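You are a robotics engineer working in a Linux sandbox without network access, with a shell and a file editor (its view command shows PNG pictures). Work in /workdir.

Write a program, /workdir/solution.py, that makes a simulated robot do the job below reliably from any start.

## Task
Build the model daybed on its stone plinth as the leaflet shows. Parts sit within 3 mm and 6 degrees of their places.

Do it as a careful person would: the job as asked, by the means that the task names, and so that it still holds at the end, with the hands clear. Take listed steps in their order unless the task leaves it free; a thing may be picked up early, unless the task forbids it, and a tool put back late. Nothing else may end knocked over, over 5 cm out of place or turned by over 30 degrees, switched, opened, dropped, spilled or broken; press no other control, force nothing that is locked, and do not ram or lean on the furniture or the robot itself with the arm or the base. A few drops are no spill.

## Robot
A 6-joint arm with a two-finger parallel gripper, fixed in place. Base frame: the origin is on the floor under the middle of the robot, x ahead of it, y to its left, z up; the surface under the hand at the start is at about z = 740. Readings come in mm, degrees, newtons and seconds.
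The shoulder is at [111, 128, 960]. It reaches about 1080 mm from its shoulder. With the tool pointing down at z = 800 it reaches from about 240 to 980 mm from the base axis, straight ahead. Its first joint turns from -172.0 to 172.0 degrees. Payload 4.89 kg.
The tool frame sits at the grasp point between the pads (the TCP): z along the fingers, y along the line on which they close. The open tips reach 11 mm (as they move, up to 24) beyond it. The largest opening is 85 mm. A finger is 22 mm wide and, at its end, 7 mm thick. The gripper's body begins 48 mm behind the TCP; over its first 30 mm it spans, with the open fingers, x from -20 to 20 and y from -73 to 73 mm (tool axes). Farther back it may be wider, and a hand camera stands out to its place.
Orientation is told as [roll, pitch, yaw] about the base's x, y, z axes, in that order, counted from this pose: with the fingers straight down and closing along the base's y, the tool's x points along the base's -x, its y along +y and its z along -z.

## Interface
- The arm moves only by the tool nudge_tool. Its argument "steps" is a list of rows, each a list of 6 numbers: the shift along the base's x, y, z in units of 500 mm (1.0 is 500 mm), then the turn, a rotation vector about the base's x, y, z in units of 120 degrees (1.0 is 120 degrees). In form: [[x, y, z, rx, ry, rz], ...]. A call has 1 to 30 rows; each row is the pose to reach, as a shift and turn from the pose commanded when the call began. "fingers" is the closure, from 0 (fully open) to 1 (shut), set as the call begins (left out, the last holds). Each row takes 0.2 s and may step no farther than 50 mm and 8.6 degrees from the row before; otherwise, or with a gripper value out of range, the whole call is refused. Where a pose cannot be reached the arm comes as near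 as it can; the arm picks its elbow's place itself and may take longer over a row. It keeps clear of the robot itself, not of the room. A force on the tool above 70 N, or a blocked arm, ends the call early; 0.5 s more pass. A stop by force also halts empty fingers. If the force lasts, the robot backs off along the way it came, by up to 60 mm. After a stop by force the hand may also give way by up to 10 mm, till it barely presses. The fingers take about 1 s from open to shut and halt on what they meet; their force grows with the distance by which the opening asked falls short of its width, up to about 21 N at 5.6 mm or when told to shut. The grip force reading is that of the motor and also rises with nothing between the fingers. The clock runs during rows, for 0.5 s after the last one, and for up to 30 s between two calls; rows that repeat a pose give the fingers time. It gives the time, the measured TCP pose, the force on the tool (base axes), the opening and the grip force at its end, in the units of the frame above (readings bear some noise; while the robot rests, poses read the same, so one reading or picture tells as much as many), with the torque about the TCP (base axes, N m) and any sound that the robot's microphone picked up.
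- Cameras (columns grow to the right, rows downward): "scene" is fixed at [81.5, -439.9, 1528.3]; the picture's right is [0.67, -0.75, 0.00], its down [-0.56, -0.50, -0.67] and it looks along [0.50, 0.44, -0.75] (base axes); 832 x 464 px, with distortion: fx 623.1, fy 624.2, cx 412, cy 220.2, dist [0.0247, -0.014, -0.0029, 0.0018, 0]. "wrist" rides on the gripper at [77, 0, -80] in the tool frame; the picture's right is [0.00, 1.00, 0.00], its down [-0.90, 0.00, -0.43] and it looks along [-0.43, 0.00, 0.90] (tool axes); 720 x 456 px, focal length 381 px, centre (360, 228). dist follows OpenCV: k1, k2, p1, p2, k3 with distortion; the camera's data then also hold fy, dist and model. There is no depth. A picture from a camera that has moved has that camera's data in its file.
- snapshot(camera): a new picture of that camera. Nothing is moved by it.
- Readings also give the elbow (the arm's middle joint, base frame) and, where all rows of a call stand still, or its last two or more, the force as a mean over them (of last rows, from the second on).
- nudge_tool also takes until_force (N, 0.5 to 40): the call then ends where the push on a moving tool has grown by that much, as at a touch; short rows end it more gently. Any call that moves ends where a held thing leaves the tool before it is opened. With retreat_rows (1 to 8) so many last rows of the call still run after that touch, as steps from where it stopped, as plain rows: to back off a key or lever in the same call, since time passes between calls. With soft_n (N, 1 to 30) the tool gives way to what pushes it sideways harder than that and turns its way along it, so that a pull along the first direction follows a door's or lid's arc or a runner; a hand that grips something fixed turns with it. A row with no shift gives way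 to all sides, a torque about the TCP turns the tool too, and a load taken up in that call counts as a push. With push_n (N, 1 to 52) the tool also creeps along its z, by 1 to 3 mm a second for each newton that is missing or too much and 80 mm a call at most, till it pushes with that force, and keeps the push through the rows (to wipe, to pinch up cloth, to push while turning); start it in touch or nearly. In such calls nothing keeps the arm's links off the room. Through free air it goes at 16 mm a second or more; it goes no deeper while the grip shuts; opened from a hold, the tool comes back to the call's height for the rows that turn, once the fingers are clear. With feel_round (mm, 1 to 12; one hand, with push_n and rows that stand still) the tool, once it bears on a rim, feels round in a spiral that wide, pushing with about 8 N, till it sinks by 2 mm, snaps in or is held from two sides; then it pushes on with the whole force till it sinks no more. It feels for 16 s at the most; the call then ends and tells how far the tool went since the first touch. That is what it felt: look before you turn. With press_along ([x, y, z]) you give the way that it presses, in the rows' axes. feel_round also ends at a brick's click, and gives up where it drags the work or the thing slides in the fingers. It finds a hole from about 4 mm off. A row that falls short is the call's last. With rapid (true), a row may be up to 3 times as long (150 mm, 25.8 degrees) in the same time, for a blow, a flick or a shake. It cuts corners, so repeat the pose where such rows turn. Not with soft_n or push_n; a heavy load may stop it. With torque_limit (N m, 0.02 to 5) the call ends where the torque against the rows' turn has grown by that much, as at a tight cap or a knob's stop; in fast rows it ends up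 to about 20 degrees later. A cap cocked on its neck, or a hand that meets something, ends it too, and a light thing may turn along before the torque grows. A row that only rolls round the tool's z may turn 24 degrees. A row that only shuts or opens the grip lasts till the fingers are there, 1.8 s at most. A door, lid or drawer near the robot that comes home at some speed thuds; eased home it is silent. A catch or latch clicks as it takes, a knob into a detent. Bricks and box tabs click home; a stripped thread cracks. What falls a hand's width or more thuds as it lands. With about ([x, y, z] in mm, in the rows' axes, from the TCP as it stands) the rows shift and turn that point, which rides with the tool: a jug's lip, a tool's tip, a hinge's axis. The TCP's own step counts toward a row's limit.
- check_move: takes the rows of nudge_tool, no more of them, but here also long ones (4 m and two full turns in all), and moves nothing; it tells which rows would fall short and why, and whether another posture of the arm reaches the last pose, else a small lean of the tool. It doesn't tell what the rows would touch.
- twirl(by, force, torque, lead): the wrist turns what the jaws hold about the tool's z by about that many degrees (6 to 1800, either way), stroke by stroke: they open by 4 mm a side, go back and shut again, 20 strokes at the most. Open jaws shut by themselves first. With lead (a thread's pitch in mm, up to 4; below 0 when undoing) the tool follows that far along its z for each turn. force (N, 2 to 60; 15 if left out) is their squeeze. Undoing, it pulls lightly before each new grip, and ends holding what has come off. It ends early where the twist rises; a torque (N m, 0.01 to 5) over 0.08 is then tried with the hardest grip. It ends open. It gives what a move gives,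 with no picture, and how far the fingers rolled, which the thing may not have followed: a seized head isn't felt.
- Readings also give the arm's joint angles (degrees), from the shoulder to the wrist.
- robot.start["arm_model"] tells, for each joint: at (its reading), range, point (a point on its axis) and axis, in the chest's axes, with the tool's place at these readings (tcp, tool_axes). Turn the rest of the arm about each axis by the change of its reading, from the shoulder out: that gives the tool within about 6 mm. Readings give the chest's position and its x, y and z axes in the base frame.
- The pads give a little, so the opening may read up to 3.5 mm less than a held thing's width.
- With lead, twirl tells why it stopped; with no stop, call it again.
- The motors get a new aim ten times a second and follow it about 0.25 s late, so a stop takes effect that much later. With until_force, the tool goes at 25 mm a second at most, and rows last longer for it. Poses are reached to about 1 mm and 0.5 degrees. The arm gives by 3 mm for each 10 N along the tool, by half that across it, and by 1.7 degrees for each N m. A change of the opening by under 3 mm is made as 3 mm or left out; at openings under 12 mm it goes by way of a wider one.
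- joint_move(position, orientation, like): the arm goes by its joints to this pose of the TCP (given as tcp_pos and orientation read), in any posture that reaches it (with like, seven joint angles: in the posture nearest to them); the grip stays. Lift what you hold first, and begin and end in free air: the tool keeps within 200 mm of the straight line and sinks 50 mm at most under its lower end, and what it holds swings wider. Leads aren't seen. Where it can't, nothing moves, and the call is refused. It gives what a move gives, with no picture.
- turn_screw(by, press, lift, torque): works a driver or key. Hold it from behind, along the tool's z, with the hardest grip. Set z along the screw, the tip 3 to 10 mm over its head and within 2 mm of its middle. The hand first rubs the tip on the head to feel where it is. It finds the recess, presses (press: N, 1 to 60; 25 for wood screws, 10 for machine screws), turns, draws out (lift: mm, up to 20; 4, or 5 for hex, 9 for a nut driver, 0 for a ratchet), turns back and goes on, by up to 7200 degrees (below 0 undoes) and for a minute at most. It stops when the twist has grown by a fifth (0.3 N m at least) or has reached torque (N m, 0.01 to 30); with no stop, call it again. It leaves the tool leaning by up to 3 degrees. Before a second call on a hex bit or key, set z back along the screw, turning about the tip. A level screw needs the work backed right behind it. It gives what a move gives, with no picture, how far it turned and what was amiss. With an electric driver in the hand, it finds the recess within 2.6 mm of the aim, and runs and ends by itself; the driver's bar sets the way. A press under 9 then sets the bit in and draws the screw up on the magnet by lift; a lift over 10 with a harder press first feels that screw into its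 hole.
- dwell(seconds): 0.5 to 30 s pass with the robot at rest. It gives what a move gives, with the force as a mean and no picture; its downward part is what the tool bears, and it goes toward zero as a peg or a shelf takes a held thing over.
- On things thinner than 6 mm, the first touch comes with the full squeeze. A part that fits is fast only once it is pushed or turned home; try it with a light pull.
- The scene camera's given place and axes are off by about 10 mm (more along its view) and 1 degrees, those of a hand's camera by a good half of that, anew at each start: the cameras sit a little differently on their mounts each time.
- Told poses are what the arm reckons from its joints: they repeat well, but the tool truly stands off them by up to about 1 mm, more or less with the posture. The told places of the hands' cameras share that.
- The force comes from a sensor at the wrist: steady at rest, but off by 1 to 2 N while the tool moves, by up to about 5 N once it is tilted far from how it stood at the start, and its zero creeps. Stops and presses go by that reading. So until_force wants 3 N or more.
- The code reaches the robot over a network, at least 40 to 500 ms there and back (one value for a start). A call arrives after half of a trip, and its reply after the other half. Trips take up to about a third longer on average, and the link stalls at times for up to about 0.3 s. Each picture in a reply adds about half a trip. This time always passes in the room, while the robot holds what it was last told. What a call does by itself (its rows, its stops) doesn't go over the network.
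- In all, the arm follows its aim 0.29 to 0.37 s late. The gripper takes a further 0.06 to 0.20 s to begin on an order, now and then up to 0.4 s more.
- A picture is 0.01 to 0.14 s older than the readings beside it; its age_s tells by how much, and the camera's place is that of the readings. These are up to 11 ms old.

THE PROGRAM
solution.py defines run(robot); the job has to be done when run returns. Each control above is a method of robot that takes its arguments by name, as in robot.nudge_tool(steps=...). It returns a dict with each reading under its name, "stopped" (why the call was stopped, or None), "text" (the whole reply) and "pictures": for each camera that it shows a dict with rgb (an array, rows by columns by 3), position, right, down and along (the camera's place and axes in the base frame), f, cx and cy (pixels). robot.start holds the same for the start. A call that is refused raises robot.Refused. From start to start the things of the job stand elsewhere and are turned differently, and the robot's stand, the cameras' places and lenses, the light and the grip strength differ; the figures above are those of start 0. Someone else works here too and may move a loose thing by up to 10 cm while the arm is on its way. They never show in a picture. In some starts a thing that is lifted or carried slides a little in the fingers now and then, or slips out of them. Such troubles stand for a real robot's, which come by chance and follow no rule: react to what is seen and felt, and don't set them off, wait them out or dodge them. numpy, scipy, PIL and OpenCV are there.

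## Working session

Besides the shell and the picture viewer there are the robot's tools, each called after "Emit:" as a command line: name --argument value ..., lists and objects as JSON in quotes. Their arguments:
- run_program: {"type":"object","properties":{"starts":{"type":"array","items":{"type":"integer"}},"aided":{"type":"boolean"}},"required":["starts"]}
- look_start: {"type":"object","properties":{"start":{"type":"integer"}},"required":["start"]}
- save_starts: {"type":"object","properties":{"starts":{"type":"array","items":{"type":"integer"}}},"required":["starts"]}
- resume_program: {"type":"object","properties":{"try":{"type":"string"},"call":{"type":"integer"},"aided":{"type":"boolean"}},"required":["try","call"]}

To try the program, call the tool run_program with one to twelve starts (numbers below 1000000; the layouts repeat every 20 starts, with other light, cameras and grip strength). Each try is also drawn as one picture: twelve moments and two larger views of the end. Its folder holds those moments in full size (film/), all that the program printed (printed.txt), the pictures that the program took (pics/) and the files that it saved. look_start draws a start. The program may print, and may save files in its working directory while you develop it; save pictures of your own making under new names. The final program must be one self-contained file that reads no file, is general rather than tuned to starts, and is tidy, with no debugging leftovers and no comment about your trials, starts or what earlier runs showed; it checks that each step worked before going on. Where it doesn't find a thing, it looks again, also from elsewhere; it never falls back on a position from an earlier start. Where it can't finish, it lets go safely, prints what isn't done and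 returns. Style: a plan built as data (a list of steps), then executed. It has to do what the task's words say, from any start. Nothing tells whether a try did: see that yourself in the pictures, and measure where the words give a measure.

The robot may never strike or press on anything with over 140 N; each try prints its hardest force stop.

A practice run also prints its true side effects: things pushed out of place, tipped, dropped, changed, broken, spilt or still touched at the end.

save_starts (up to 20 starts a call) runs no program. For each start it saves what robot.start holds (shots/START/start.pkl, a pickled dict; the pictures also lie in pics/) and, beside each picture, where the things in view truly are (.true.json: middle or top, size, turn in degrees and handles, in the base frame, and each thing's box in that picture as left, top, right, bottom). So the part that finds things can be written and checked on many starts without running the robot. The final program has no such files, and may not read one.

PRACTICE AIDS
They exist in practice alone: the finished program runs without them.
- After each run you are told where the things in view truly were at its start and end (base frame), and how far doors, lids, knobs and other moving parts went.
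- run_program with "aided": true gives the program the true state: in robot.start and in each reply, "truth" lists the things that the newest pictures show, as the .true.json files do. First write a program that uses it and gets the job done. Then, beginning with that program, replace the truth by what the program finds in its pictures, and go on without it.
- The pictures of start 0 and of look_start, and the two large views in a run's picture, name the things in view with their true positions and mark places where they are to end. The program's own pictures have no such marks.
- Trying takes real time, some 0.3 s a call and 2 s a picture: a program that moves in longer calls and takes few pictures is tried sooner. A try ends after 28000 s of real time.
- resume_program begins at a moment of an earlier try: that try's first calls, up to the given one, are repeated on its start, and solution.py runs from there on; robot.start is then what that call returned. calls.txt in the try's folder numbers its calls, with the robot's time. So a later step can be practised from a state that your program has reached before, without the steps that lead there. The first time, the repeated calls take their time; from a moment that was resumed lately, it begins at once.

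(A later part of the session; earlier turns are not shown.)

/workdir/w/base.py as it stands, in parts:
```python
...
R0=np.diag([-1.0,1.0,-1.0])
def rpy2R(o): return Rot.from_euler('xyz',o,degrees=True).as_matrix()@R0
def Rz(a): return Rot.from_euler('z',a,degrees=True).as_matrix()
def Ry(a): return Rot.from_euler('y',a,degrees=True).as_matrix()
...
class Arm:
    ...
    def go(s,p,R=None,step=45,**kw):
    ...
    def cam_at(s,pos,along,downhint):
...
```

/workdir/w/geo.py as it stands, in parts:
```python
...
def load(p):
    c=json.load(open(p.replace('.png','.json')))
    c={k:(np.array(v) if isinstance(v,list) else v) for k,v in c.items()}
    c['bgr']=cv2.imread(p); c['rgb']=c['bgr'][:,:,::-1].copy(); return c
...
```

Emit:
run_program --starts '[0]'

```text
start 0: the program ran to its end; ended at 103 s after 75 calls; force stops 0; side effects: none; picture: runs/005_start0/film.png
truly, at the start (base frame, mm): stone plinth middle [574.0, 81.0, 748.0], turned -91.0 degrees; model leg middle [697.0, -79.0, 770.0], turned 59.0 degrees; model leg middle [596.0, -344.0, 770.0], turned -73.0 degrees; model leg middle [818.0, -234.0, 770.0], turned -10.0 degrees; model leg middle [423.0, 185.0, 770.0], turned -143.0 degrees; short apron middle [561.0, -242.0, 751.0], turned -1.0 degrees; long apron middle [700.0, 83.0, 756.0], turned -90.0 degrees; short apron middle [815.0, -142.0, 761.0], turned -90.0 degrees; long apron middle [750.0, 83.0, 756.0], turned -90.0 degrees; seat frame middle [604.0, 307.0, 746.0], turned -5.0 degrees; yellow model pad middle [653.0, 415.0, 746.0], turned 3.0 degrees; red model pad middle [608.0, 500.0, 746.0], turned 1.0 degrees; model backrest middle [805.0, 83.0, 764.0], turned -90.0 degrees; model armrest middle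 [555.0, -166.0, 760.0], turned 0.0 degrees; model armrest middle [555.0, -212.0, 760.0], turned 0.0 degrees; model bolster middle [676.0, -182.0, 747.0], turned -48.0 degrees
truly, at the end (base frame, mm): stone plinth middle [574.0, 81.0, 748.0], turned -91.0 degrees; model leg middle [697.0, -79.0, 770.0], turned 59.0 degrees; model leg middle [596.0, -344.0, 770.0], turned -73.0 degrees; model leg middle [818.0, -234.0, 770.0], turned -10.0 degrees; model leg middle [423.0, 185.0, 770.0], turned -143.0 degrees; short apron middle [561.0, -242.0, 751.0], turned -1.0 degrees; long apron middle [700.0, 83.0, 756.0], turned -90.0 degrees; short apron middle [815.0, -142.0, 761.0], turned -90.0 degrees; long apron middle [750.0, 83.0, 756.0], turned -90.0 degrees; seat frame middle [604.0, 307.0, 746.0], turned -5.0 degrees; yellow model pad middle [653.0, 415.0, 746.0], turned 3.0 degrees; red model pad middle [608.0, 500.0, 746.0], turned 1.0 degrees; model backrest middle [805.0, 83.0, 764.0], turned -90.0 degrees; model armrest middle [555.0, -166.0, 760.0], turned 0.0 degrees; model armrest middle [555.0, -212.0, 760.0], turned 0.0 degrees; model bolster middle [676.0, -182.0, 747.0], turned -48.0 degrees
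3 0 [867.5, -66.3, 825.1] [-0.2, -34.4, 0.2] None
2 0 [867.2, 35.5, 824.9] [-0.2, -34.4, 0.2] None
1 0 [867.2, 135.9, 825.5] [-0.1, -34.5, 0.1] None
0 0 [867.3, 236.1, 824.4] [0.1, -34.5, 0.0] None
0 1 [911.4, 236.7, 900.7] [0.1, -34.4, 0.0] None
1 1 [911.1, 135.9, 901.6] [0.1, -34.5, 0.0] None
2 1 [910.5, 34.9, 900.9] [0.1, -34.4, 0.0] None
3 1 [911.0, -65.9, 901.5] [0.1, -34.5, 0.1] None
3 2 [955.3, -66.7, 976.9] [0.1, -34.5, 0.0] None
2 2 [955.1, 35.5, 977.3] [0.1, -34.4, 0.0] None
1 2 [955.6, 135.9, 977.4] [0.1, -34.5, 0.0] None
[423, 185, 770] [407.0, 184.6, 825.2] [-0.3, -29.4, -0.1] None
[423, 185, 770] [410.5, 168.0, 829.5] [-0.1, -34.6, 52.9] None
[604, 307, 752] [604.4, 339.7, 873.9] [0.0, 24.4, 90.0] None
[604, 307, 752] [604.6, 281.7, 856.5] [0.0, -9.6, 90.1] None
[574, 81, 756] [607.2, 80.7, 907.8] [0.1, 24.7, 0.1] None
[555, -190, 760] [555.3, -217.3, 834.2] [0.1, -24.5, 90.1] None
[561, -242, 751] [561.3, -267.0, 818.0] [-0.1, -29.6, 90.2] None
[430, -40, 760] [408.6, -55.3, 891.7] [0.2, -29.5, 5.8] None
[630, 457, 750] [641.0, 435.6, 935.0] [3.4, 5.3, 95.2] None
[725, 83, 760] [687.1, 67.6, 924.3] [1.1, -19.6, 5.5] None
```

```bash
cd /workdir; python3 - <<'E'
import cv2,glob,numpy as np
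f=sorted(glob.glob('runs/005_start0/pics/*wrist.png'))[1:]
print(f)
ims=[cv2.imread(x)[::-1,::-1] for x in f]
cv2.imwrite('w/a.png',np.vstack([np.hstack([cv2.resize(ims[j][100:360,200:540],None,fx=2.2,fy=2.2,interpolation=cv2.INTER_CUBIC) for j in r]) for r in ((0,1),(2,3))]))
cv2.imwrite('w/b.png',np.vstack([np.hstack([cv2.resize(ims[j][100:360,200:540],None,fx=1.6,fy=1.6,interpolation=cv2.INTER_CUBIC) for j in r]) for r in ((4,5,6),(7,9,10))]))
g=lambda im:(255*(im/255.)**0.7).astype(np.uint8)
cv2.imwrite('w/c.png',g(np.vstack([np.hstack([ims[j] for j in r]) for r in ((11,12),(13,14),(15,16))])))
cv2.imwrite('w/d.png',g(np.vstack([np.hstack([ims[j] for j in r]) for r in ((17,18),(19,20))])))
E
```

```text
['runs/005_start0/pics/005_wrist.png', 'runs/005_start0/pics/008_wrist.png', 'runs/005_start0/pics/012_wrist.png', 'runs/005_start0/pics/015_wrist.png', 'runs/005_start0/pics/019_wrist.png', 'runs/005_start0/pics/022_wrist.png', 'runs/005_start0/pics/026_wrist.png', 'runs/005_start0/pics/029_wrist.png', 'runs/005_start0/pics/033_wrist.png', 'runs/005_start0/pics/036_wrist.png', 'runs/005_start0/pics/040_wrist.png', 'runs/005_start0/pics/045_wrist.png', 'runs/005_start0/pics/050_wrist.png', 'runs/005_start0/pics/055_wrist.png', 'runs/005_start0/pics/060_wrist.png', 'runs/005_start0/pics/065_wrist.png', 'runs/005_start0/pics/070_wrist.png', 'runs/005_start0/pics/075_wrist.png', 'runs/005_start0/pics/080_wrist.png', 'runs/005_start0/pics/085_wrist.png', 'runs/005_start0/pics/090_wrist.png']
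```

View /workdir/w/a.png

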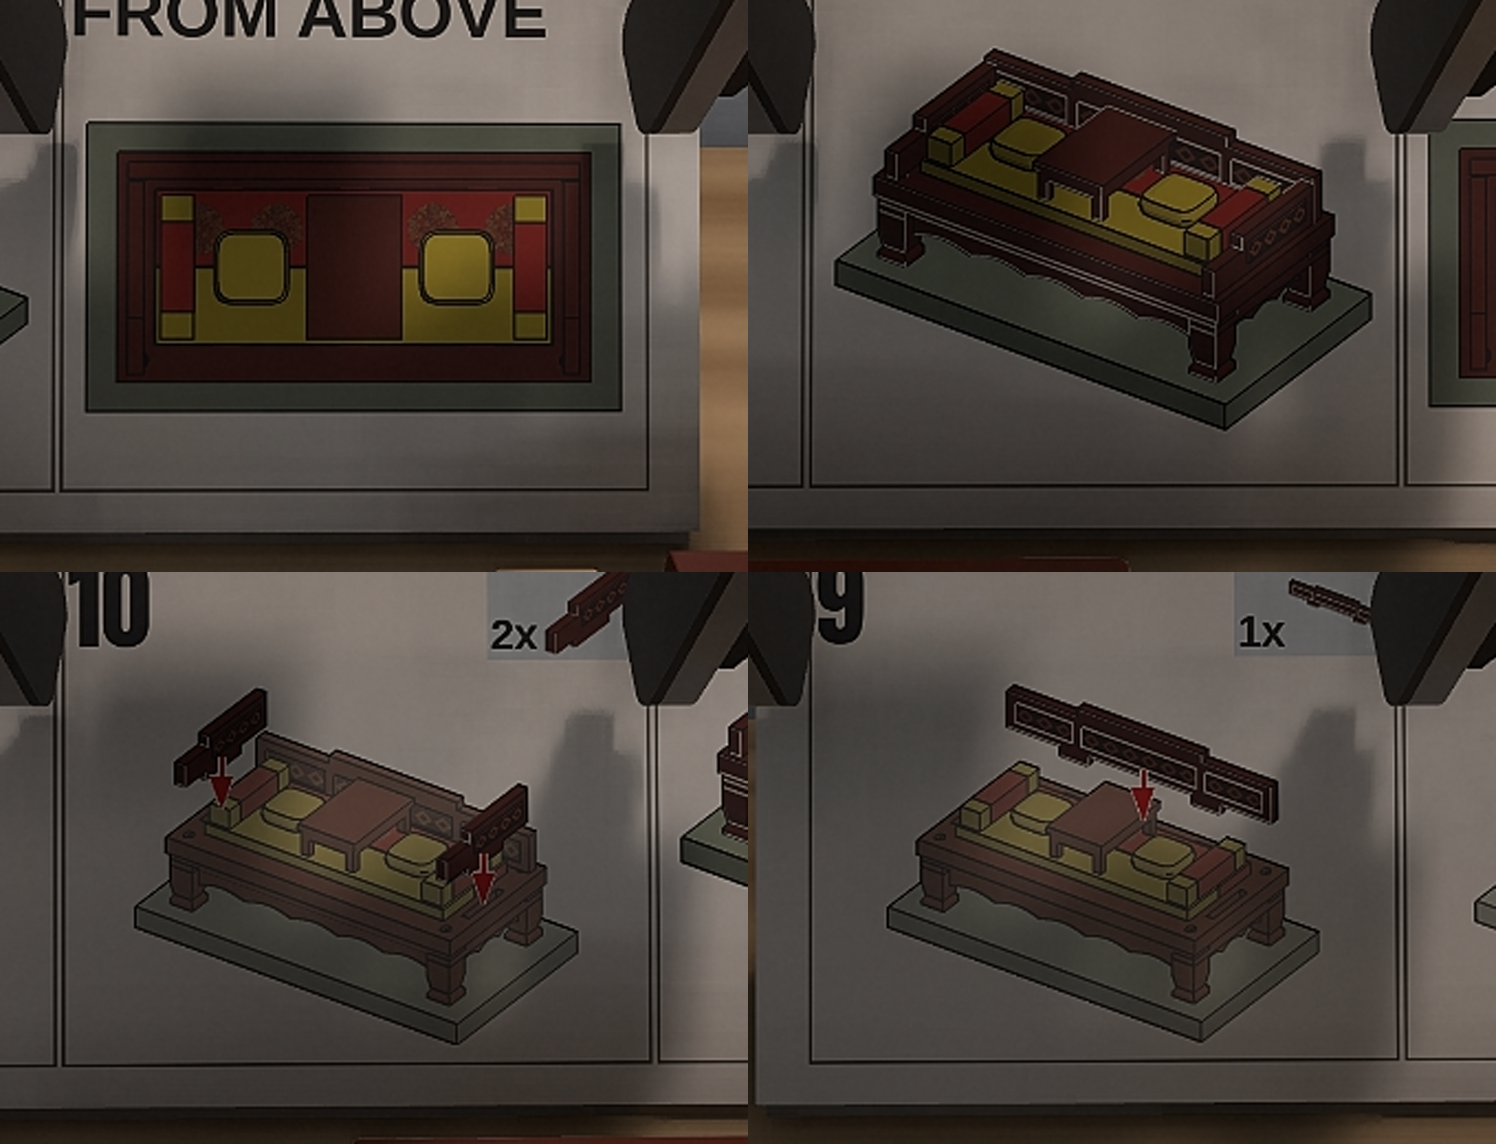

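View /workdir/w/b.png

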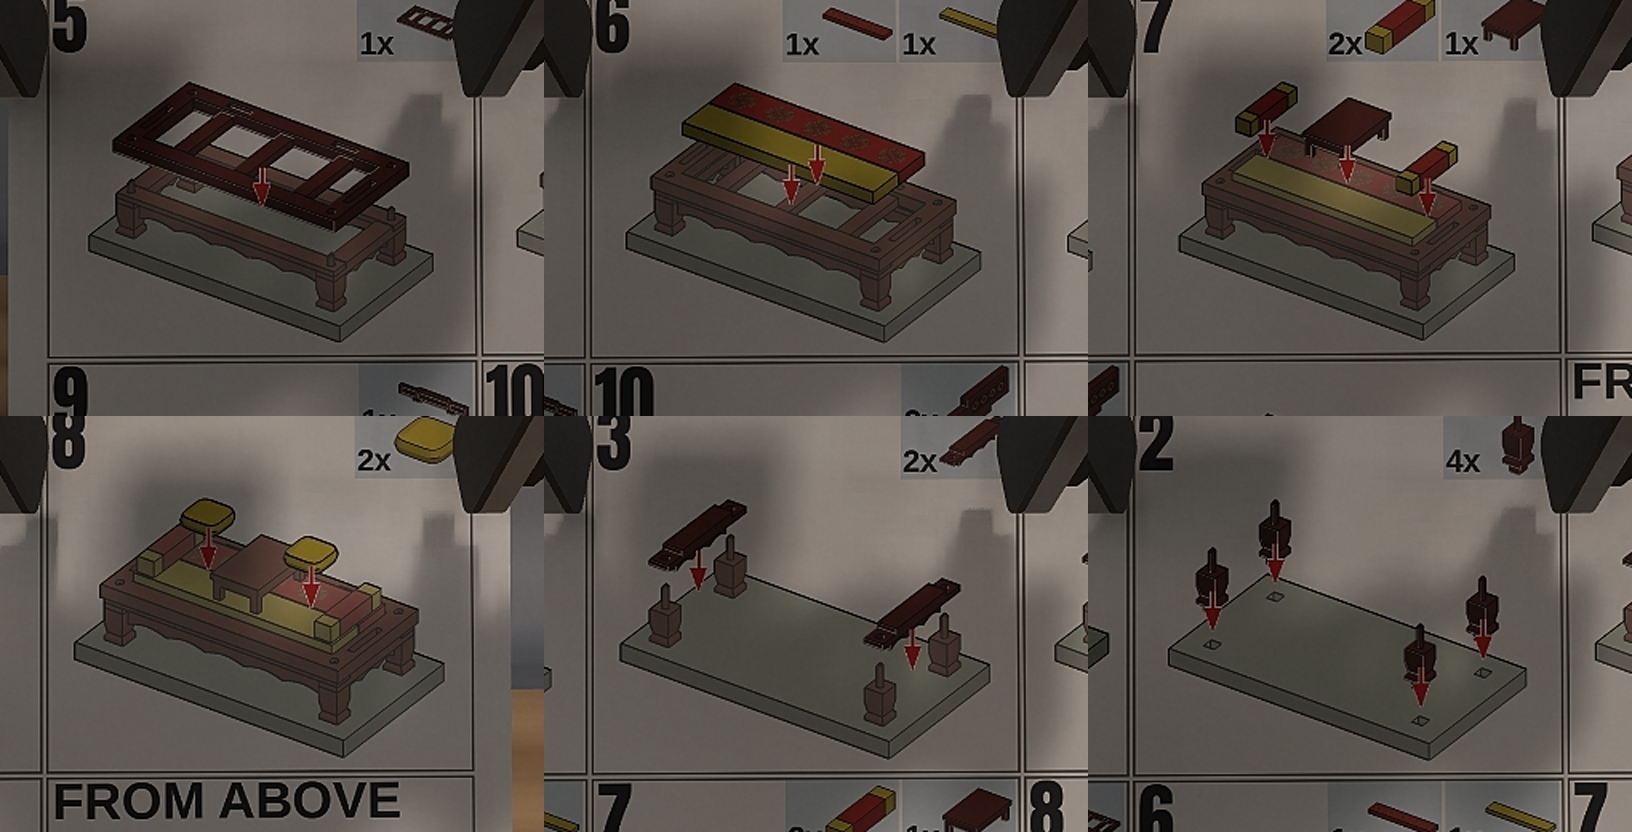

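View /workdir/w/c.png

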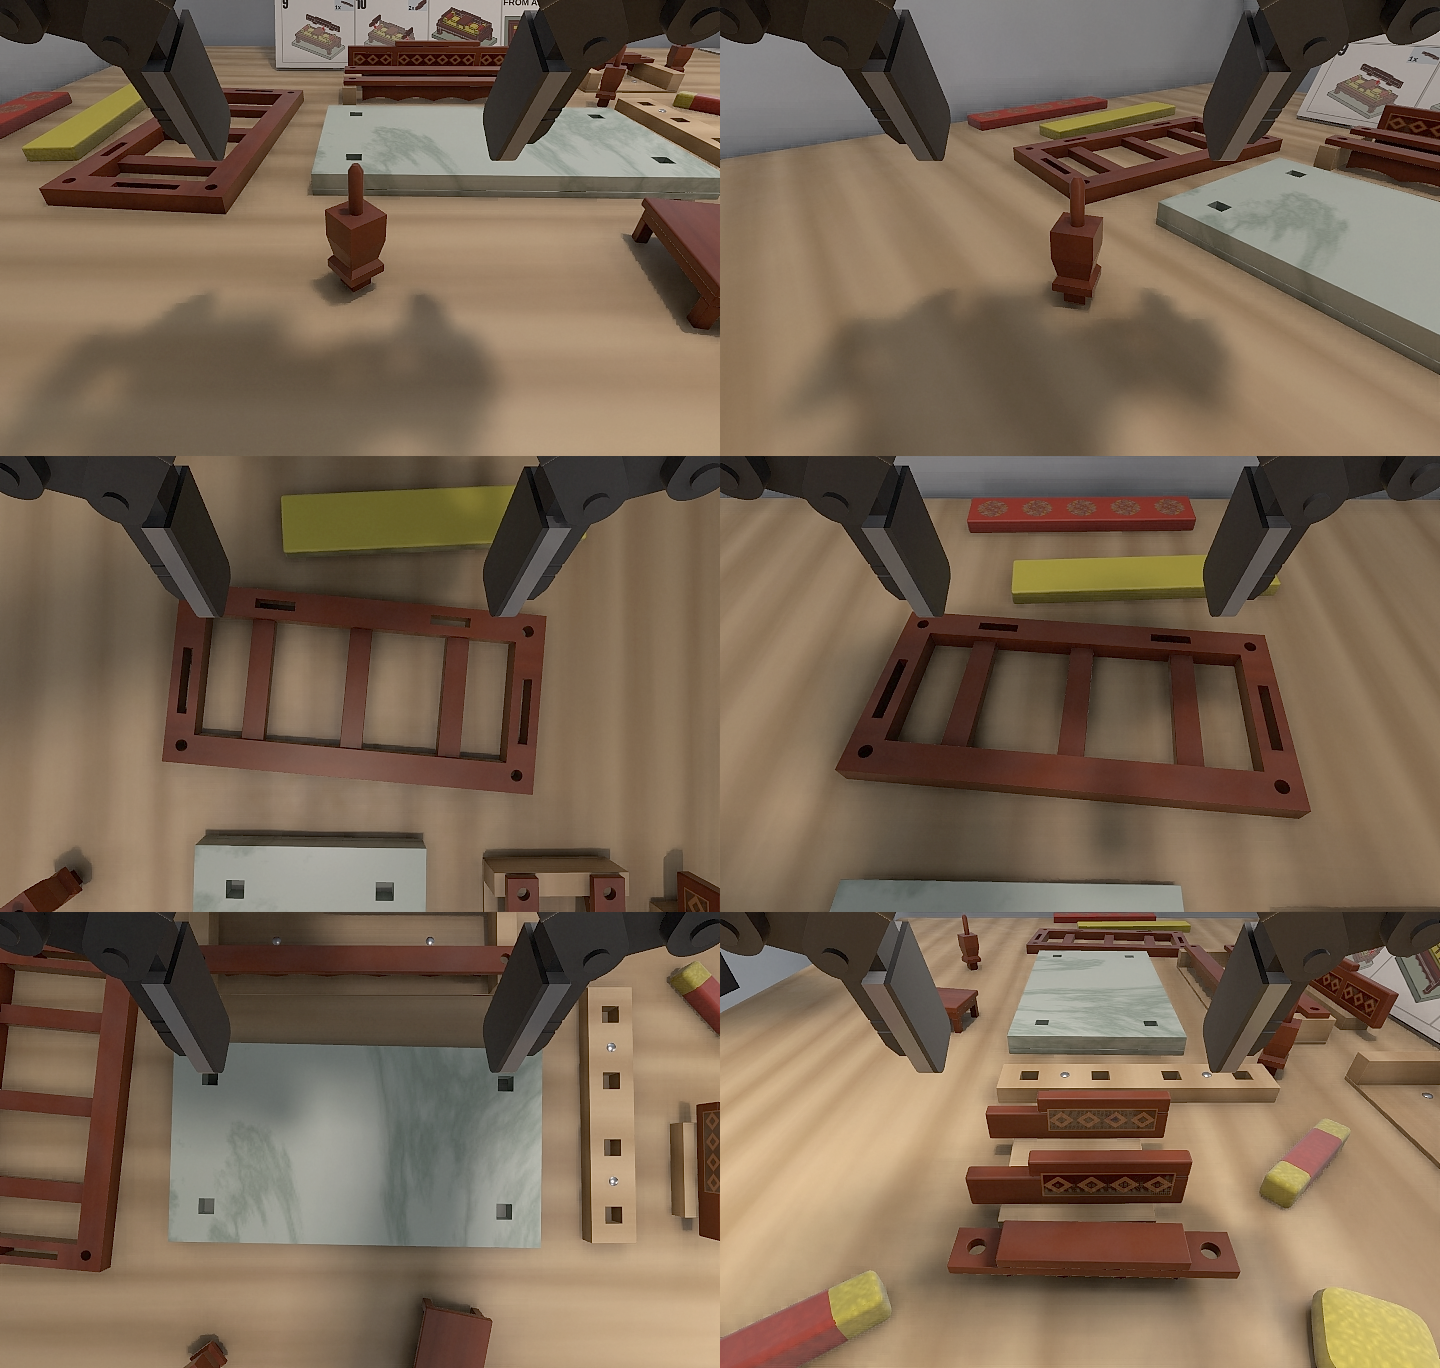

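View /workdir/w/d.png

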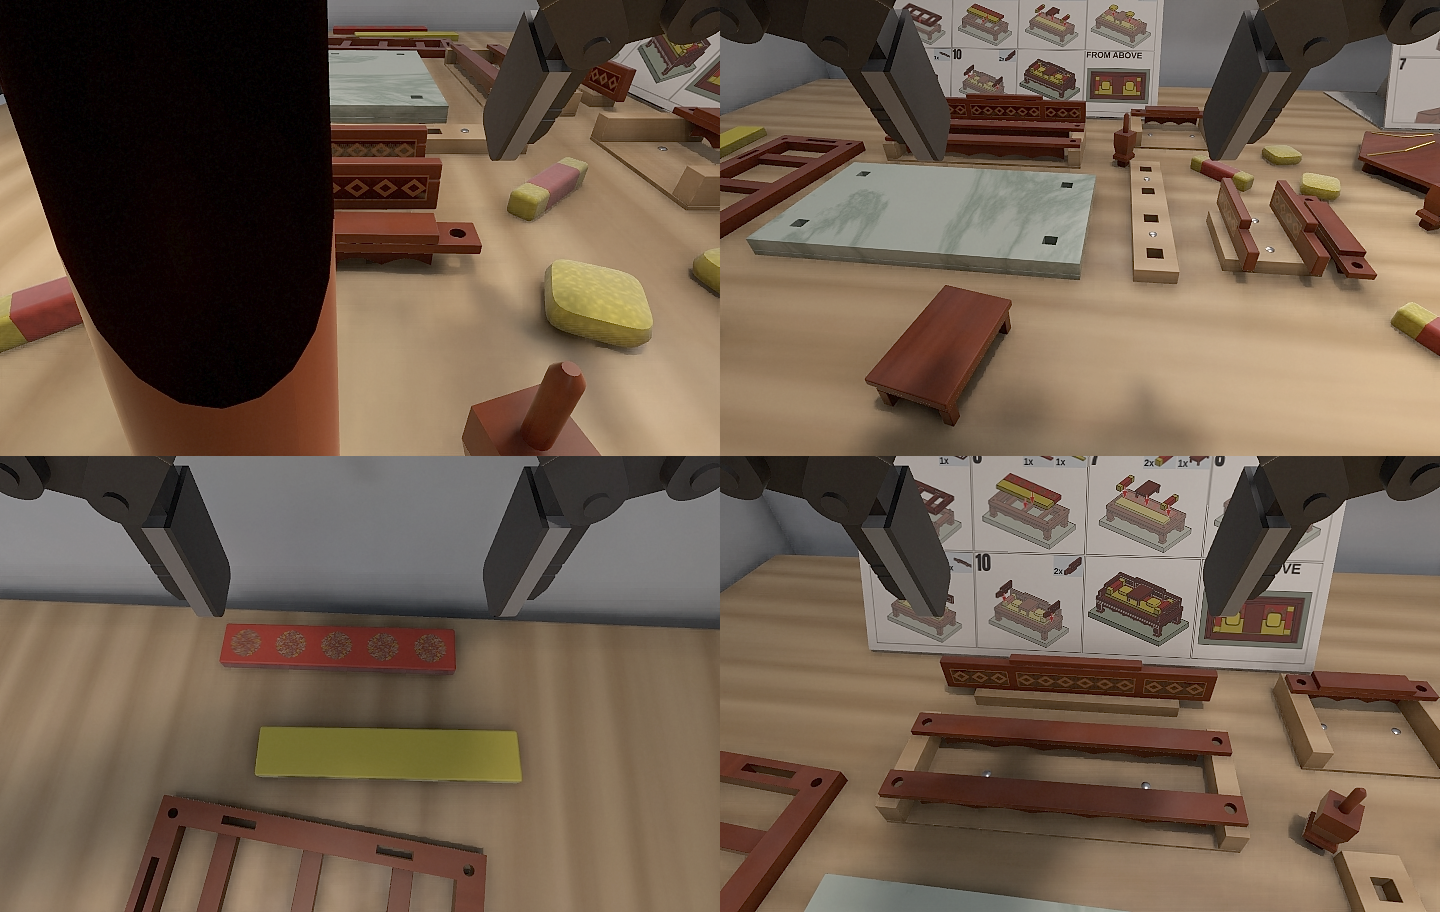

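```bash
cd /workdir
cat w/base.py > solution.py; cat >> solution.py <<'E'
import pickle
def run(robot):
    A=Arm(robot); log=[]
    def snap(tag,cam='wrist'):
        s=robot.snapshot(camera=cam); log.append((tag,{k:v for k,v in A.last.items() if k!='pictures'},s['pictures'][cam]))
    def pr(tag):
        r=A.last; e=Rot.from_matrix(rpy2R(r['orientation'])@A.R.T).as_rotvec(degrees=True)
        print(tag,np.round(np.array(r['tcp_pos'])-A.p,2),np.round(e,2),r['stopped'],r['t'],r['finger_gap'],r['gripper_force'],r['force'])
    sc=robot.start['pictures']['scene']
    c=sc['position']+sc['along']*480
    # hand views
    dn=sc['down']; Z=np.array([0,0,-1.]); z=-dn if dn[2]>0 else dn
    z=np.array(z); y=np.array(sc['right']); x=np.cross(y,z)
    R=Rot.from_matrix(np.array([x,y,z]).T).as_matrix()
    A.go([500,-200,1150],R0); A.go(c+z*110,R); pr('h')
    for f in (0,0.35,0.7,1):
        A.go(A.p,fingers=f); A.last=robot.dwell(seconds=1); pr('f%g'%f); snap('hand','scene'); snap('fing')
    for a in (45,90):
        A.go(A.p,R@Rz(a),fingers=0.7); pr('r'); snap('hand','scene')
    A.go([500,-200,1150],R0,fingers=0); pr('back')
    A.go([574,81,950],R0); pr('c')
    for yaw in (0,60,120,165,90,30,-30,-90,-150):
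        A.go(np.array([574,81,900])-Rz(yaw)@[10,0,0],Rz(yaw)@R0); pr('cal'); snap('cal')
    A.go([574,81,900],Rz(-60)@R0)
    for yaw,t,h in ((0,25,900),(0,-25,860),(90,25,900),(90,-20,880),(-90,25,900),(-90,-20,880),(0,0,1000),(0,0,840)):
        Rr=Rz(yaw)@Ry(t)@R0
        A.go(np.array([574,81,756])-Rr[:,2]*(h-756),Rr); pr('cal'); snap('cal')
    A.go([574,81,850],R0); pr('small')
    for d in ([.3,0,0],[.3,0,0],[-.3,0,0],[-.3,0,0],[0,.3,0],[0,-.3,0],[0,0,.3],[0,0,-.3],[1,0,0],[-1,0,0],[0,0,-20],[0,0,20],[0,0,0],[0,0,0]):
        A.go(A.p+d); pr(str(d))
    for f in np.arange(0.1,1.01,0.1):
        A.go(A.p,fingers=float(f)); pr('f%.1f'%f); snap('fing')
    pickle.dump(log,open('log.pkl','wb'))
E
```

```text
(no output)
```

Emit:
run_program --starts '[0]'

```text
start 0: the program ran to its end; ended at 125 s after 94 calls; force stops 0; side effects: none; picture: runs/006_start0/film.png
truly, at the start (base frame, mm): stone plinth middle [574.0, 81.0, 748.0], turned -91.0 degrees; model leg middle [697.0, -79.0, 770.0], turned 59.0 degrees; model leg middle [596.0, -344.0, 770.0], turned -73.0 degrees; model leg middle [818.0, -234.0, 770.0], turned -10.0 degrees; model leg middle [423.0, 185.0, 770.0], turned -143.0 degrees; short apron middle [561.0, -242.0, 751.0], turned -1.0 degrees; long apron middle [700.0, 83.0, 756.0], turned -90.0 degrees; short apron middle [815.0, -142.0, 761.0], turned -90.0 degrees; long apron middle [750.0, 83.0, 756.0], turned -90.0 degrees; seat frame middle [604.0, 307.0, 746.0], turned -5.0 degrees; yellow model pad middle [653.0, 415.0, 746.0], turned 3.0 degrees; red model pad middle [608.0, 500.0, 746.0], turned 1.0 degrees; model backrest middle [805.0, 83.0, 764.0], turned -90.0 degrees; model armrest middle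 [555.0, -166.0, 760.0], turned 0.0 degrees; model armrest middle [555.0, -212.0, 760.0], turned 0.0 degrees; model bolster middle [676.0, -182.0, 747.0], turned -48.0 degrees
truly, at the end (base frame, mm): stone plinth middle [574.0, 81.0, 748.0], turned -91.0 degrees; model leg middle [697.0, -79.0, 770.0], turned 59.0 degrees; model leg middle [596.0, -344.0, 770.0], turned -73.0 degrees; model leg middle [818.0, -234.0, 770.0], turned -10.0 degrees; short apron middle [561.0, -242.0, 751.0], turned -1.0 degrees; long apron middle [700.0, 83.0, 756.0], turned -90.0 degrees; short apron middle [815.0, -142.0, 761.0], turned -90.0 degrees; long apron middle [750.0, 83.0, 756.0], turned -90.0 degrees; seat frame middle [604.0, 307.0, 746.0], turned -5.0 degrees; yellow model pad middle [653.0, 415.0, 746.0], turned 3.0 degrees; red model pad middle [608.0, 500.0, 746.0], turned 1.0 degrees; model backrest middle [805.0, 83.0, 764.0], turned -90.0 degrees; model armrest middle [555.0, -166.0, 760.0], turned 0.0 degrees; model armrest middle [555.0, -212.0, 760.0], turned 0.0 degrees; model bolster middle [676.0, -182.0, 747.0], turned -48.0 degrees; model cushion middle [655.0, -274.0, 747.0], turned 158.0 degrees
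84.7 0.1 [-0.6, 2.9, 1.7]
cal [-275.1 -375.4  166.6] [ 17.39 -10.15 -76.1 ] None 83.4 84.7 0.0 [0.7, -0.7, -0.4]
cal [-275.3 -375.7  166.1] [ 17.29  -9.93 -76.12] None 85.9 84.7 0.0 [1.3, -0.5, -0.1]
small [-275.  -375.8  166.5] [ 17.14  -9.95 -76.11] None 87.6 85.3 0.0 [0.8, 0.1, -0.7]
[0.3, 0, 0] [-275.3 -375.8  166.3] [ 17.14  -9.95 -76.11] None 88.8 84.7 0.1 [0.9, 0.1, -0.7]
[0.3, 0, 0] [-275.6 -375.8  166.3] [ 17.14  -9.95 -76.11] None 89.9 84.7 0.0 [0.9, -0.1, -0.7]
[-0.3, 0, 0] [-275.3 -375.8  166.3] [ 17.14  -9.95 -76.11] None 91.0 84.7 0.1 [0.8, -0.1, -0.6]
[-0.3, 0, 0] [-275.  -375.8  166.3] [ 17.14  -9.95 -76.11] None 92.2 84.7 0.0 [0.9, -0.1, -0.7]
[0, 0.3, 0] [-275.  -376.1  166.3] [ 17.14  -9.95 -76.11] None 93.4 84.7 0.1 [1.0, 0.1, -0.7]
[0, -0.3, 0] [-275.  -375.8  166.3] [ 17.14  -9.95 -76.11] None 94.6 84.7 0.0 [1.0, -0.1, -0.5]
[0, 0, 0.3] [-275.  -375.8  166. ] [ 17.14  -9.95 -76.11] None 95.8 84.7 0.1 [0.9, -0.1, -0.8]
[0, 0, -0.3] [-275.  -375.8  166.3] [ 17.14  -9.95 -76.11] None 97.1 84.7 0.1 [1.0, -0.1, -0.6]
[1, 0, 0] [-275.4 -375.2  166.3] [ 17.14  -9.95 -76.11] None 98.2 84.7 0.0 [0.8, -0.4, -0.7]
[-1, 0, 0] [-275.1 -375.9  166.4] [ 17.14  -9.95 -76.11] None 99.4 84.7 0.0 [0.7, -0.2, -0.4]
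[0, 0, -20] [-275.3 -375.9  165.7] [ 17.21  -9.87 -76.13] None 100.6 84.7 0.1 [0.4, -0.4, -0.4]
[0, 0, 20] [-275.  -375.9  166.3] [ 17.06  -9.88 -76.12] None 101.8 84.7 0.0 [0.7, -0.1, -0.1]
[0, 0, 0] [-274.9 -375.9  166.1] [ 17.14  -9.95 -76.11] None 103.0 84.7 0.1 [0.7, -0.4, 0.0]
[0, 0, 0] [-274.9 -376.   166.1] [ 17.14  -9.95 -76.11] None 104.2 84.7 0.1 [0.8, -0.4, -0.1]
f0.1 [-274.9 -376.   166.1] [ 17.14  -9.95 -76.11] None 105.6 76.8 0.1 [0.6, -0.2, -0.1]
f0.2 [-274.9 -376.   166.1] [ 17.14  -9.95 -76.11] None 107.8 67.9 0.0 [0.8, -0.5, -0.1]
f0.3 [-274.9 -376.   166.1] [ 17.14  -9.95 -76.11] None 110.0 60.0 0.0 [0.6, -0.4, 0.0]
f0.4 [-274.9 -376.   166.1] [ 17.14  -9.95 -76.11] None 111.9 50.8 0.1 [0.8, -0.3, -0.2]
f0.5 [-274.9 -375.9  166.1] [ 17.14  -9.95 -76.11] None 114.0 42.9 0.1 [0.6, -0.3, -0.1]
f0.6 [-274.9 -376.   166.1] [ 17.14  -9.95 -76.11] None 116.0 33.9 0.1 [0.5, -0.5, -0.2]
f0.7 [-274.9 -375.9  166.1] [ 17.14  -9.95 -76.11] None 117.9 26.1 0.0 [0.4, -0.4, 0.1]
f0.8 [-274.9 -376.   166.1] [ 17.14  -9.95 -76.11] None 119.8 16.8 0.0 [0.6, -0.3, -0.1]
f0.9 [-274.9 -376.   166.1] [ 17.14  -9.95 -76.11] None 121.9 7.5 0.1 [0.5, -0.4, 0.1]
f1.0 [-274.9 -375.9  166.1] [ 17.14  -9.95 -76.11] None 123.9 0.0 17.0 [0.7, -0.4, 0.0]
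```

```bash
cd /workdir; ls runs/*6_start0; python3 - <<'E'
import cv2,glob,numpy as np
f=sorted(glob.glob('runs/006_start0/pics/*scene.png'))[1:]
ims=[cv2.imread(x)[:,216:616] for x in f]
g=lambda im:(255*(im/255.)**0.6).astype(np.uint8)
cv2.imwrite('w/a.png',g(cv2.resize(np.vstack([np.hstack(ims[:3]),np.hstack(ims[3:6])]),None,fx=1.3,fy=1.3)))
E
```

```text
calls.txt
film
film.png
log.pkl
pics
printed.txt
solution.py
```

View /workdir/w/a.png

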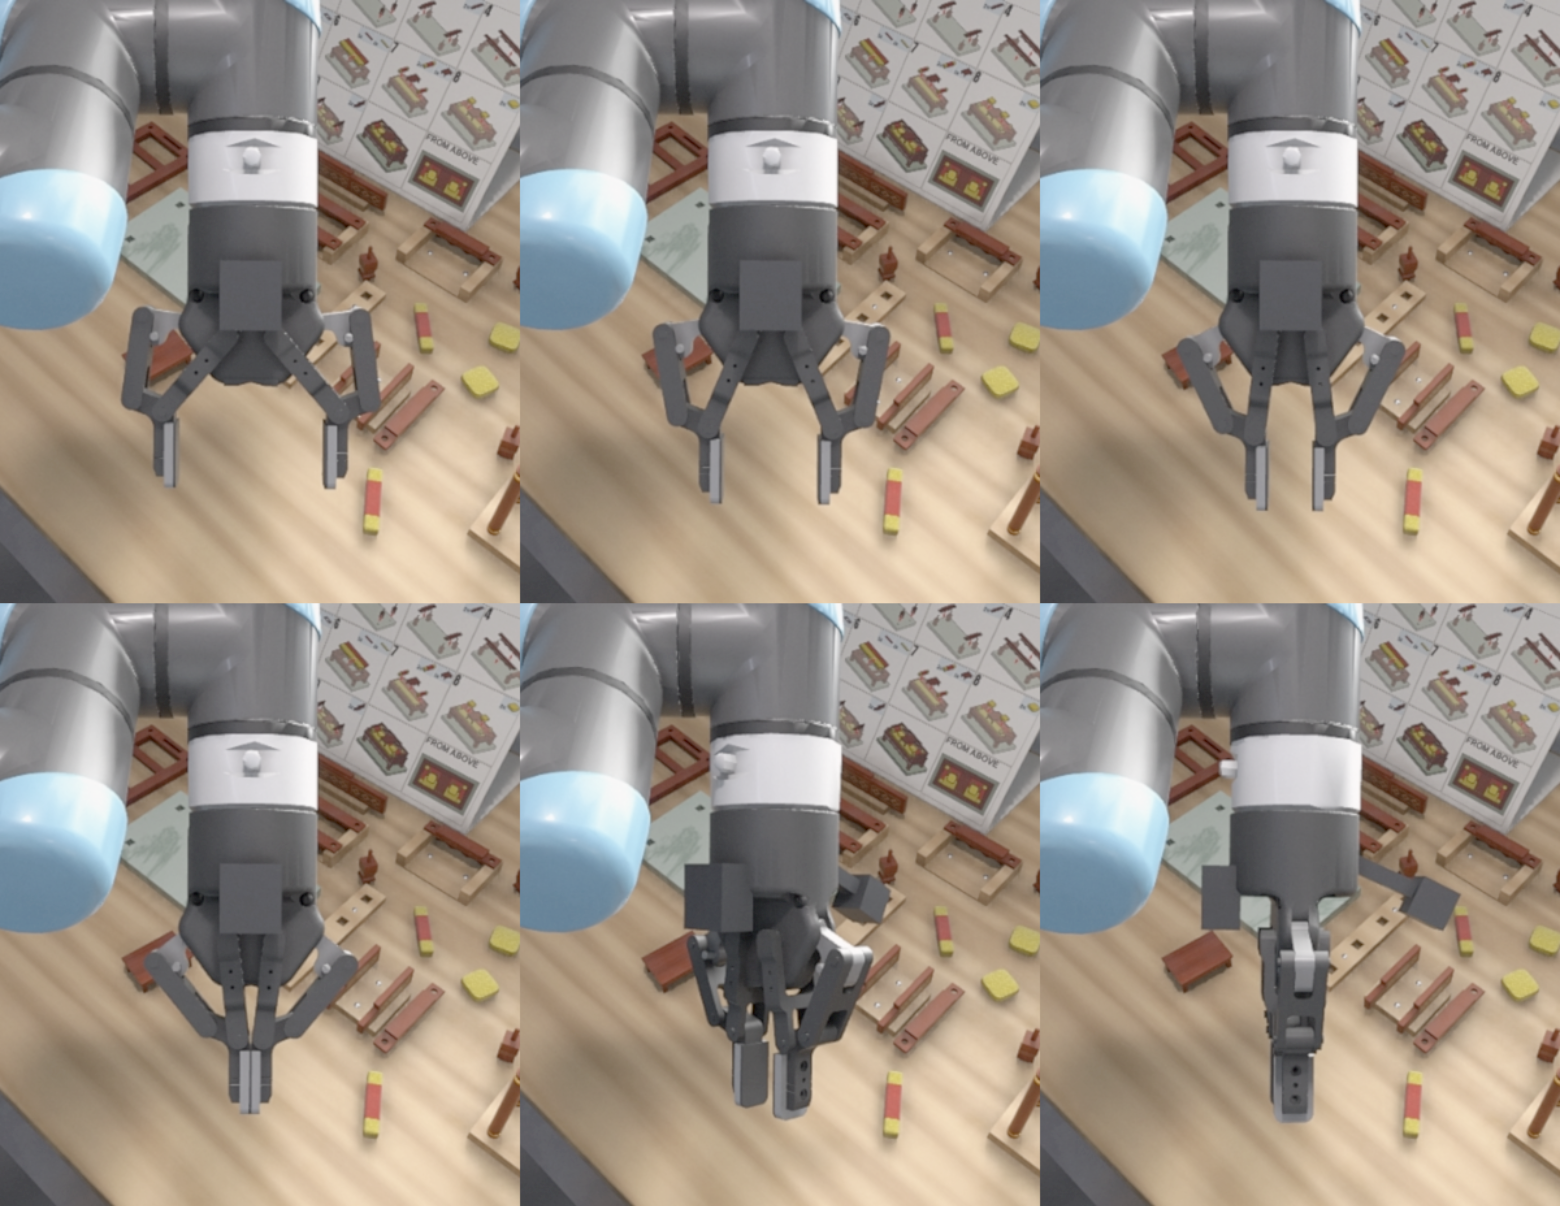

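```bash
cd /workdir; head -28 runs/006_start0/printed.txt; python3 - <<'E'
import pickle
L=pickle.load(open('runs/006_start0/log.pkl','rb'))
for t,r,p in L[:14]:
    print(t,r['tcp_pos'],r['orientation'],r['joint angles'],r.get("joints allow a turn about the tool's z of"))
print(L[0][1]['text'])
print(L[10][1]['text'])
E
```

```text
h [0.06 0.1  0.59] [-0.26 -0.11  0.08] None 6.5 85.3 0.1 [-0.9, 0.9, 2.3]
f0 [0.06 0.2  0.19] [-0.16 -0.02  0.13] None 9.5 85.3 0.1 [-0.6, 1.1, 2.5]
f0.35 [0.06 0.2  0.19] [-0.16 -0.02  0.13] None 14.0 55.1 0.1 [-0.7, 1.3, 2.8]
f0.7 [0.06 0.2  0.19] [-0.16 -0.02  0.13] None 18.8 25.2 0.1 [-0.7, 1.5, 2.9]
f1 [0.06 0.2  0.19] [-0.16 -0.02  0.13] None 23.4 0.0 15.6 [-0.7, 1.4, 2.6]
r [0.26 0.   0.19] [-0.13  0.02 -0.22] None 26.8 26.1 0.0 [-0.8, 1.5, 2.8]
r [-0.54 -0.8   0.29] [3.4  3.1  3.97] None 29.5 26.1 0.1 [-1.0, 1.5, 3.0]
back [-241.4  -82.4  -52.7] [ 27.41  54.48 127.62] None 31.9 84.7 0.0 [-0.9, 2.1, 2.8]
c [-315.3 -360.5  144.2] [ 27.41  54.48 127.62] None 33.0 84.7 0.0 [-0.4, 1.1, 2.7]
cal [-315.6 -360.5  144.7] [ 27.33  54.5  128.05] None 34.4 84.7 0.1 [-0.8, 0.8, 2.9]
cal [-315.6  -360.74  143.4 ] [-33.29  50.85 127.82] None 37.5 84.7 0.0 [-1.2, 3.8, 1.0]
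cal [-314.8  -360.54  144.5 ] [-60.72  -3.51 128.  ] None 40.7 84.7 0.2 [0.4, 2.4, 0.1]
cal [-318.36 -364.11  144.5 ] [-45.99 -31.05 102.64] None 42.8 84.7 0.0 [1.1, 0.7, -0.6]
cal [-318.6 -364.6  144.2] [-42.04  35.95 102.52] None 46.4 84.7 0.0 [-0.9, 3.5, 1.4]
cal [-318.64 -364.6   144.4 ] [ 10.31  54.81 102.36] None 49.6 84.7 0.1 [-1.0, 1.4, 2.6]
cal [-319.24 -373.8   144.4 ] [ 46.02  49.5  152.22] None 51.3 84.7 0.1 [-1.0, 1.4, 2.5]
cal [-328.5 -379.6  144.4] [ -56.99  -17.51 -125.25] None 53.1 84.7 0.0 [-0.6, 1.5, 2.1]
cal [-337.96 -375.2   144.6 ] [-49.5   11.54 -70.51] None 54.7 84.7 0.1 [-0.1, 1.8, 2.0]
cal [-337.96 -375.3   143.99] [  3.79 -35.04 -79.43] None 61.4 84.7 0.1 [0.7, -0.6, 0.3]
cal [-275.45 -375.7   166.04] [ 47.8   -9.92 -61.9 ] None 63.7 84.7 0.1 [1.5, 1.0, -1.0]
cal [-275.2  -375.66  166.19] [  9.9  -16.48 -76.45] None 67.8 84.7 0.1 [-0.5, -0.1, 1.4]
cal [-275.1  -375.99  165.98] [  9.98  42.24 -65.72] None 70.6 84.7 0.0 [1.3, -3.3, 0.1]
cal [-275.1  -375.74  166.59] [ -9.7   16.87 -76.42] None 76.7 84.7 0.0 [0.4, -0.9, 0.1]
cal [-275.2  -375.81  166.68] [-10.08 -42.24 -65.57] None 79.5 84.7 0.1 [-0.6, 2.9, 1.7]
cal [-275.1 -375.4  166.6] [ 17.39 -10.15 -76.1 ] None 83.4 84.7 0.0 [0.7, -0.7, -0.4]
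cal [-275.3 -375.7  166.1] [ 17.29  -9.93 -76.12] None 85.9 84.7 0.0 [1.3, -0.5, -0.1]
small [-275.  -375.8  166.5] [ 17.14  -9.95 -76.11] None 87.6 85.3 0.0 [0.8, 0.1, -0.7]
[0.3, 0, 0] [-275.3 -375.8  166.3] [ 17.14  -9.95 -76.11] None 88.8 84.7 0.1 [0.9, 0.1, -0.7]
hand [259.1, -281.4, 1097.3] [0.2, -48.3, -138.3] [-46.9, -18.3, 0.0, 123.5, 104.0, 138.3, 91.8] None
fing [259.1, -281.4, 1097.3] [0.2, -48.3, -138.3] [-46.9, -18.3, 0.0, 123.5, 104.0, 138.3, 91.8] None
hand [259.1, -281.4, 1097.3] [0.2, -48.3, -138.3] [-46.9, -18.3, 0.0, 123.5, 104.0, 138.3, 91.8] None
fing [259.1, -281.4, 1097.3] [0.2, -48.3, -138.3] [-46.9, -18.3, 0.0, 123.5, 104.0, 138.3, 91.8] None
hand [259.1, -281.4, 1097.3] [0.2, -48.3, -138.3] [-46.9, -18.3, 0.0, 123.5, 104.0, 138.3, 91.8] None
fing [259.1, -281.4, 1097.3] [0.2, -48.3, -138.3] [-46.9, -18.3, 0.0, 123.5, 104.0, 138.3, 91.8] None
hand [259.1, -281.4, 1097.3] [0.2, -48.3, -138.3] [-46.9, -18.3, 0.0, 123.5, 104.0, 138.3, 91.8] None
fing [259.1, -281.4, 1097.3] [0.2, -48.3, -138.3] [-46.9, -18.3, 0.0, 123.5, 104.0, 138.3, 91.8] None
hand [259.3, -281.6, 1097.3] [38.5, -31.8, 165.1] [-46.9, -18.1, 0.0, 123.3, 103.6, 138.3, 137.4] [30.0, -310.0]
hand [258.5, -282.4, 1097.4] [48.1, -4.6, 135.7] [-47.2, -18.1, 0.0, 123.4, 103.8, 138.2, 175.7] [0.0, -350.0]
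cal [248.4, -279.5, 1044.7] [47.8, -4.2, 136.2] [-48.2, -17.2, 0.0, 131.4, 114.8, 138.0, 173.5] [0.0, -340.0]
cal [253.4, -288.4, 1043.4] [47.7, -4.2, -164.1] [-80.0, -44.7, 0.0, 154.1, 157.2, 88.4, 82.9] [90.0, -250.0]
cal [264.2, -288.2, 1044.5] [47.7, -4.2, -103.9] [-116.6, -43.9, 0.0, 140.1, 86.6, 42.9, -18.8] [190.0, -150.0]
cal [265.3, -285.7, 1044.5] [47.6, -4.4, -87.0] [-113.0, -32.4, 0.0, 133.2, 78.5, 46.6, -36.9] [0.0, -130.0]
t: 9.5
tcp_pos: [259.1, -281.4, 1097.3]
orientation: [0.2, -48.3, -138.3]
force: [-0.6, 1.1, 2.5]
mean force: [-0.75, 1.3, 2.7]
wrist_torque: [0.16, -0.23, 0.13]
finger_gap: 85.3
gripper_force: 0.1
joint angles: [-46.9, -18.3, 0.0, 123.5, 104.0, 138.3, 91.8]
elbow: [-26.1, 102.0, 1364.0]
chest position: [-0.1, 0.1, 960.0]
chest axes: [[1.0, 0.0, 0.0], [0.0, 1.0, 0.0], [0.0, 0.0, 1.0]]
t: 34.4
tcp_pos: [248.4, -279.5, 1044.7]
orientation: [47.8, -4.2, 136.2]
force: [-0.8, 0.8, 2.9]
wrist_torque: [0.17, -0.3, 0.14]
finger_gap: 84.7
gripper_force: 0.1
joint angles: [-48.2, -17.2, 0.0, 131.4, 114.8, 138.0, 173.5]
elbow: [-19.1, 98.0, 1366.0]
joints allow a turn about the tool's z of: [0.0, -340.0]
chest position: [-0.1, 0.1, 960.0]
chest axes: [[1.0, 0.0, 0.0], [0.0, 1.0, 0.0], [0.0, 0.0, 1.0]]
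```

```bash
cd /workdir
cat w/base.py > solution.py; cat >> solution.py <<'E'
import pickle
def run(robot):
    A=Arm(robot); log=[]
    def snap(tag,cam='wrist'):
        s=robot.snapshot(camera=cam); log.append((tag,{k:v for k,v in A.last.items() if k!='pictures'},s['pictures'][cam]))
    def pr(tag):
        r=A.last; e=Rot.from_matrix(rpy2R(r['orientation'])@A.R.T).as_rotvec(degrees=True)
        print(tag,np.round(np.array(r['tcp_pos'])-A.p,2),np.round(e,2),r['stopped'],r['t'],r['finger_gap'],r['force'])
    A.go([574,81,950],R0); pr('c')
    for yaw in (0,60,120,150,90,30,-30,-90,-150):
        A.go(np.array([574,81,900])-Rz(yaw)@[10,0,0],Rz(yaw)@R0); snap('cal')
    A.go([574,81,900],Rz(-60)@R0)
    for yaw,t,h in ((0,25,900),(0,-25,860),(90,25,900),(90,-20,880),(0,0,1000),(-90,25,900),(-90,-20,880),(0,0,840)):
        Rr=Rz(yaw)@Ry(t)@R0
        A.go(np.array([574,81,756])-Rr[:,2]*(h-756),Rr); snap('cal')
    pr('cal')
    A.go([574,81,850],R0); pr('small')
    for d in [[.25,0,0]]*6+[[-.25,0,0]]*6+[[0,.25,0]]*5+[[0,-.25,0]]*5+[[0,0,-10],[0,0,10],[0,0,-10],[0,0,10],[0,0,0],[0,0,0]]:
        A.go(A.p+d); pr(str(d))
    for i in range(4):
        A.go(A.p+[0,0,-12],step=2,until_force=5); pr('slow down')
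        A.go(A.p+[0,0,12]); pr('up')
    def view(c,d,az,el,tag):
        a=np.array([np.cos(np.radians(az))*np.cos(np.radians(el)),np.sin(np.radians(az))*np.cos(np.radians(el)),-np.sin(np.radians(el))])
        p,R=A.cam_at(np.array(c)-a*d,a,[np.cos(np.radians(az)),np.sin(np.radians(az)),1])
        A.go([A.p[0],A.p[1],930]); A.go([p[0],p[1],930],Rz(az/2)@R0);  A.go([p[0],p[1],930],R); r=A.go(p,R)
        snap(tag)
    for az,el,d in ((37,25,135),(-53,25,135),(-8,45,150)): view([423,185,775],d,az,el,'leg')
    for az,el,d in ((0,25,150),(-60,30,150),(-100,35,150),(-20,65,170)): view([440,-15,760],d,az,el,'table')
    for az,el,d in ((85,80,200),(0,50,220),(130,50,220)): view([604,307,752],d,az,el,'frame')
    for az,el,d in ((-90,35,160),(0,30,160),(-45,50,160),(90,65,190)): view([555,-200,760],d,az,el,'arm')
    for az,el,d in ((0,30,150),(40,40,160),(0,65,170)): view([815,-142,761],d,az,el,'sapron')
    for az,el,d in ((0,30,190),(0,65,230),(60,45,230)): view([740,83,761],d,az,el,'lapron')
    for az,el,d in ((0,65,170),(-40,40,170)): view([670,-220,750],d,az,el,'bolster')
    pr('end')
    pickle.dump(log,open('log.pkl','wb'))
E
```

```text
(no output)
```

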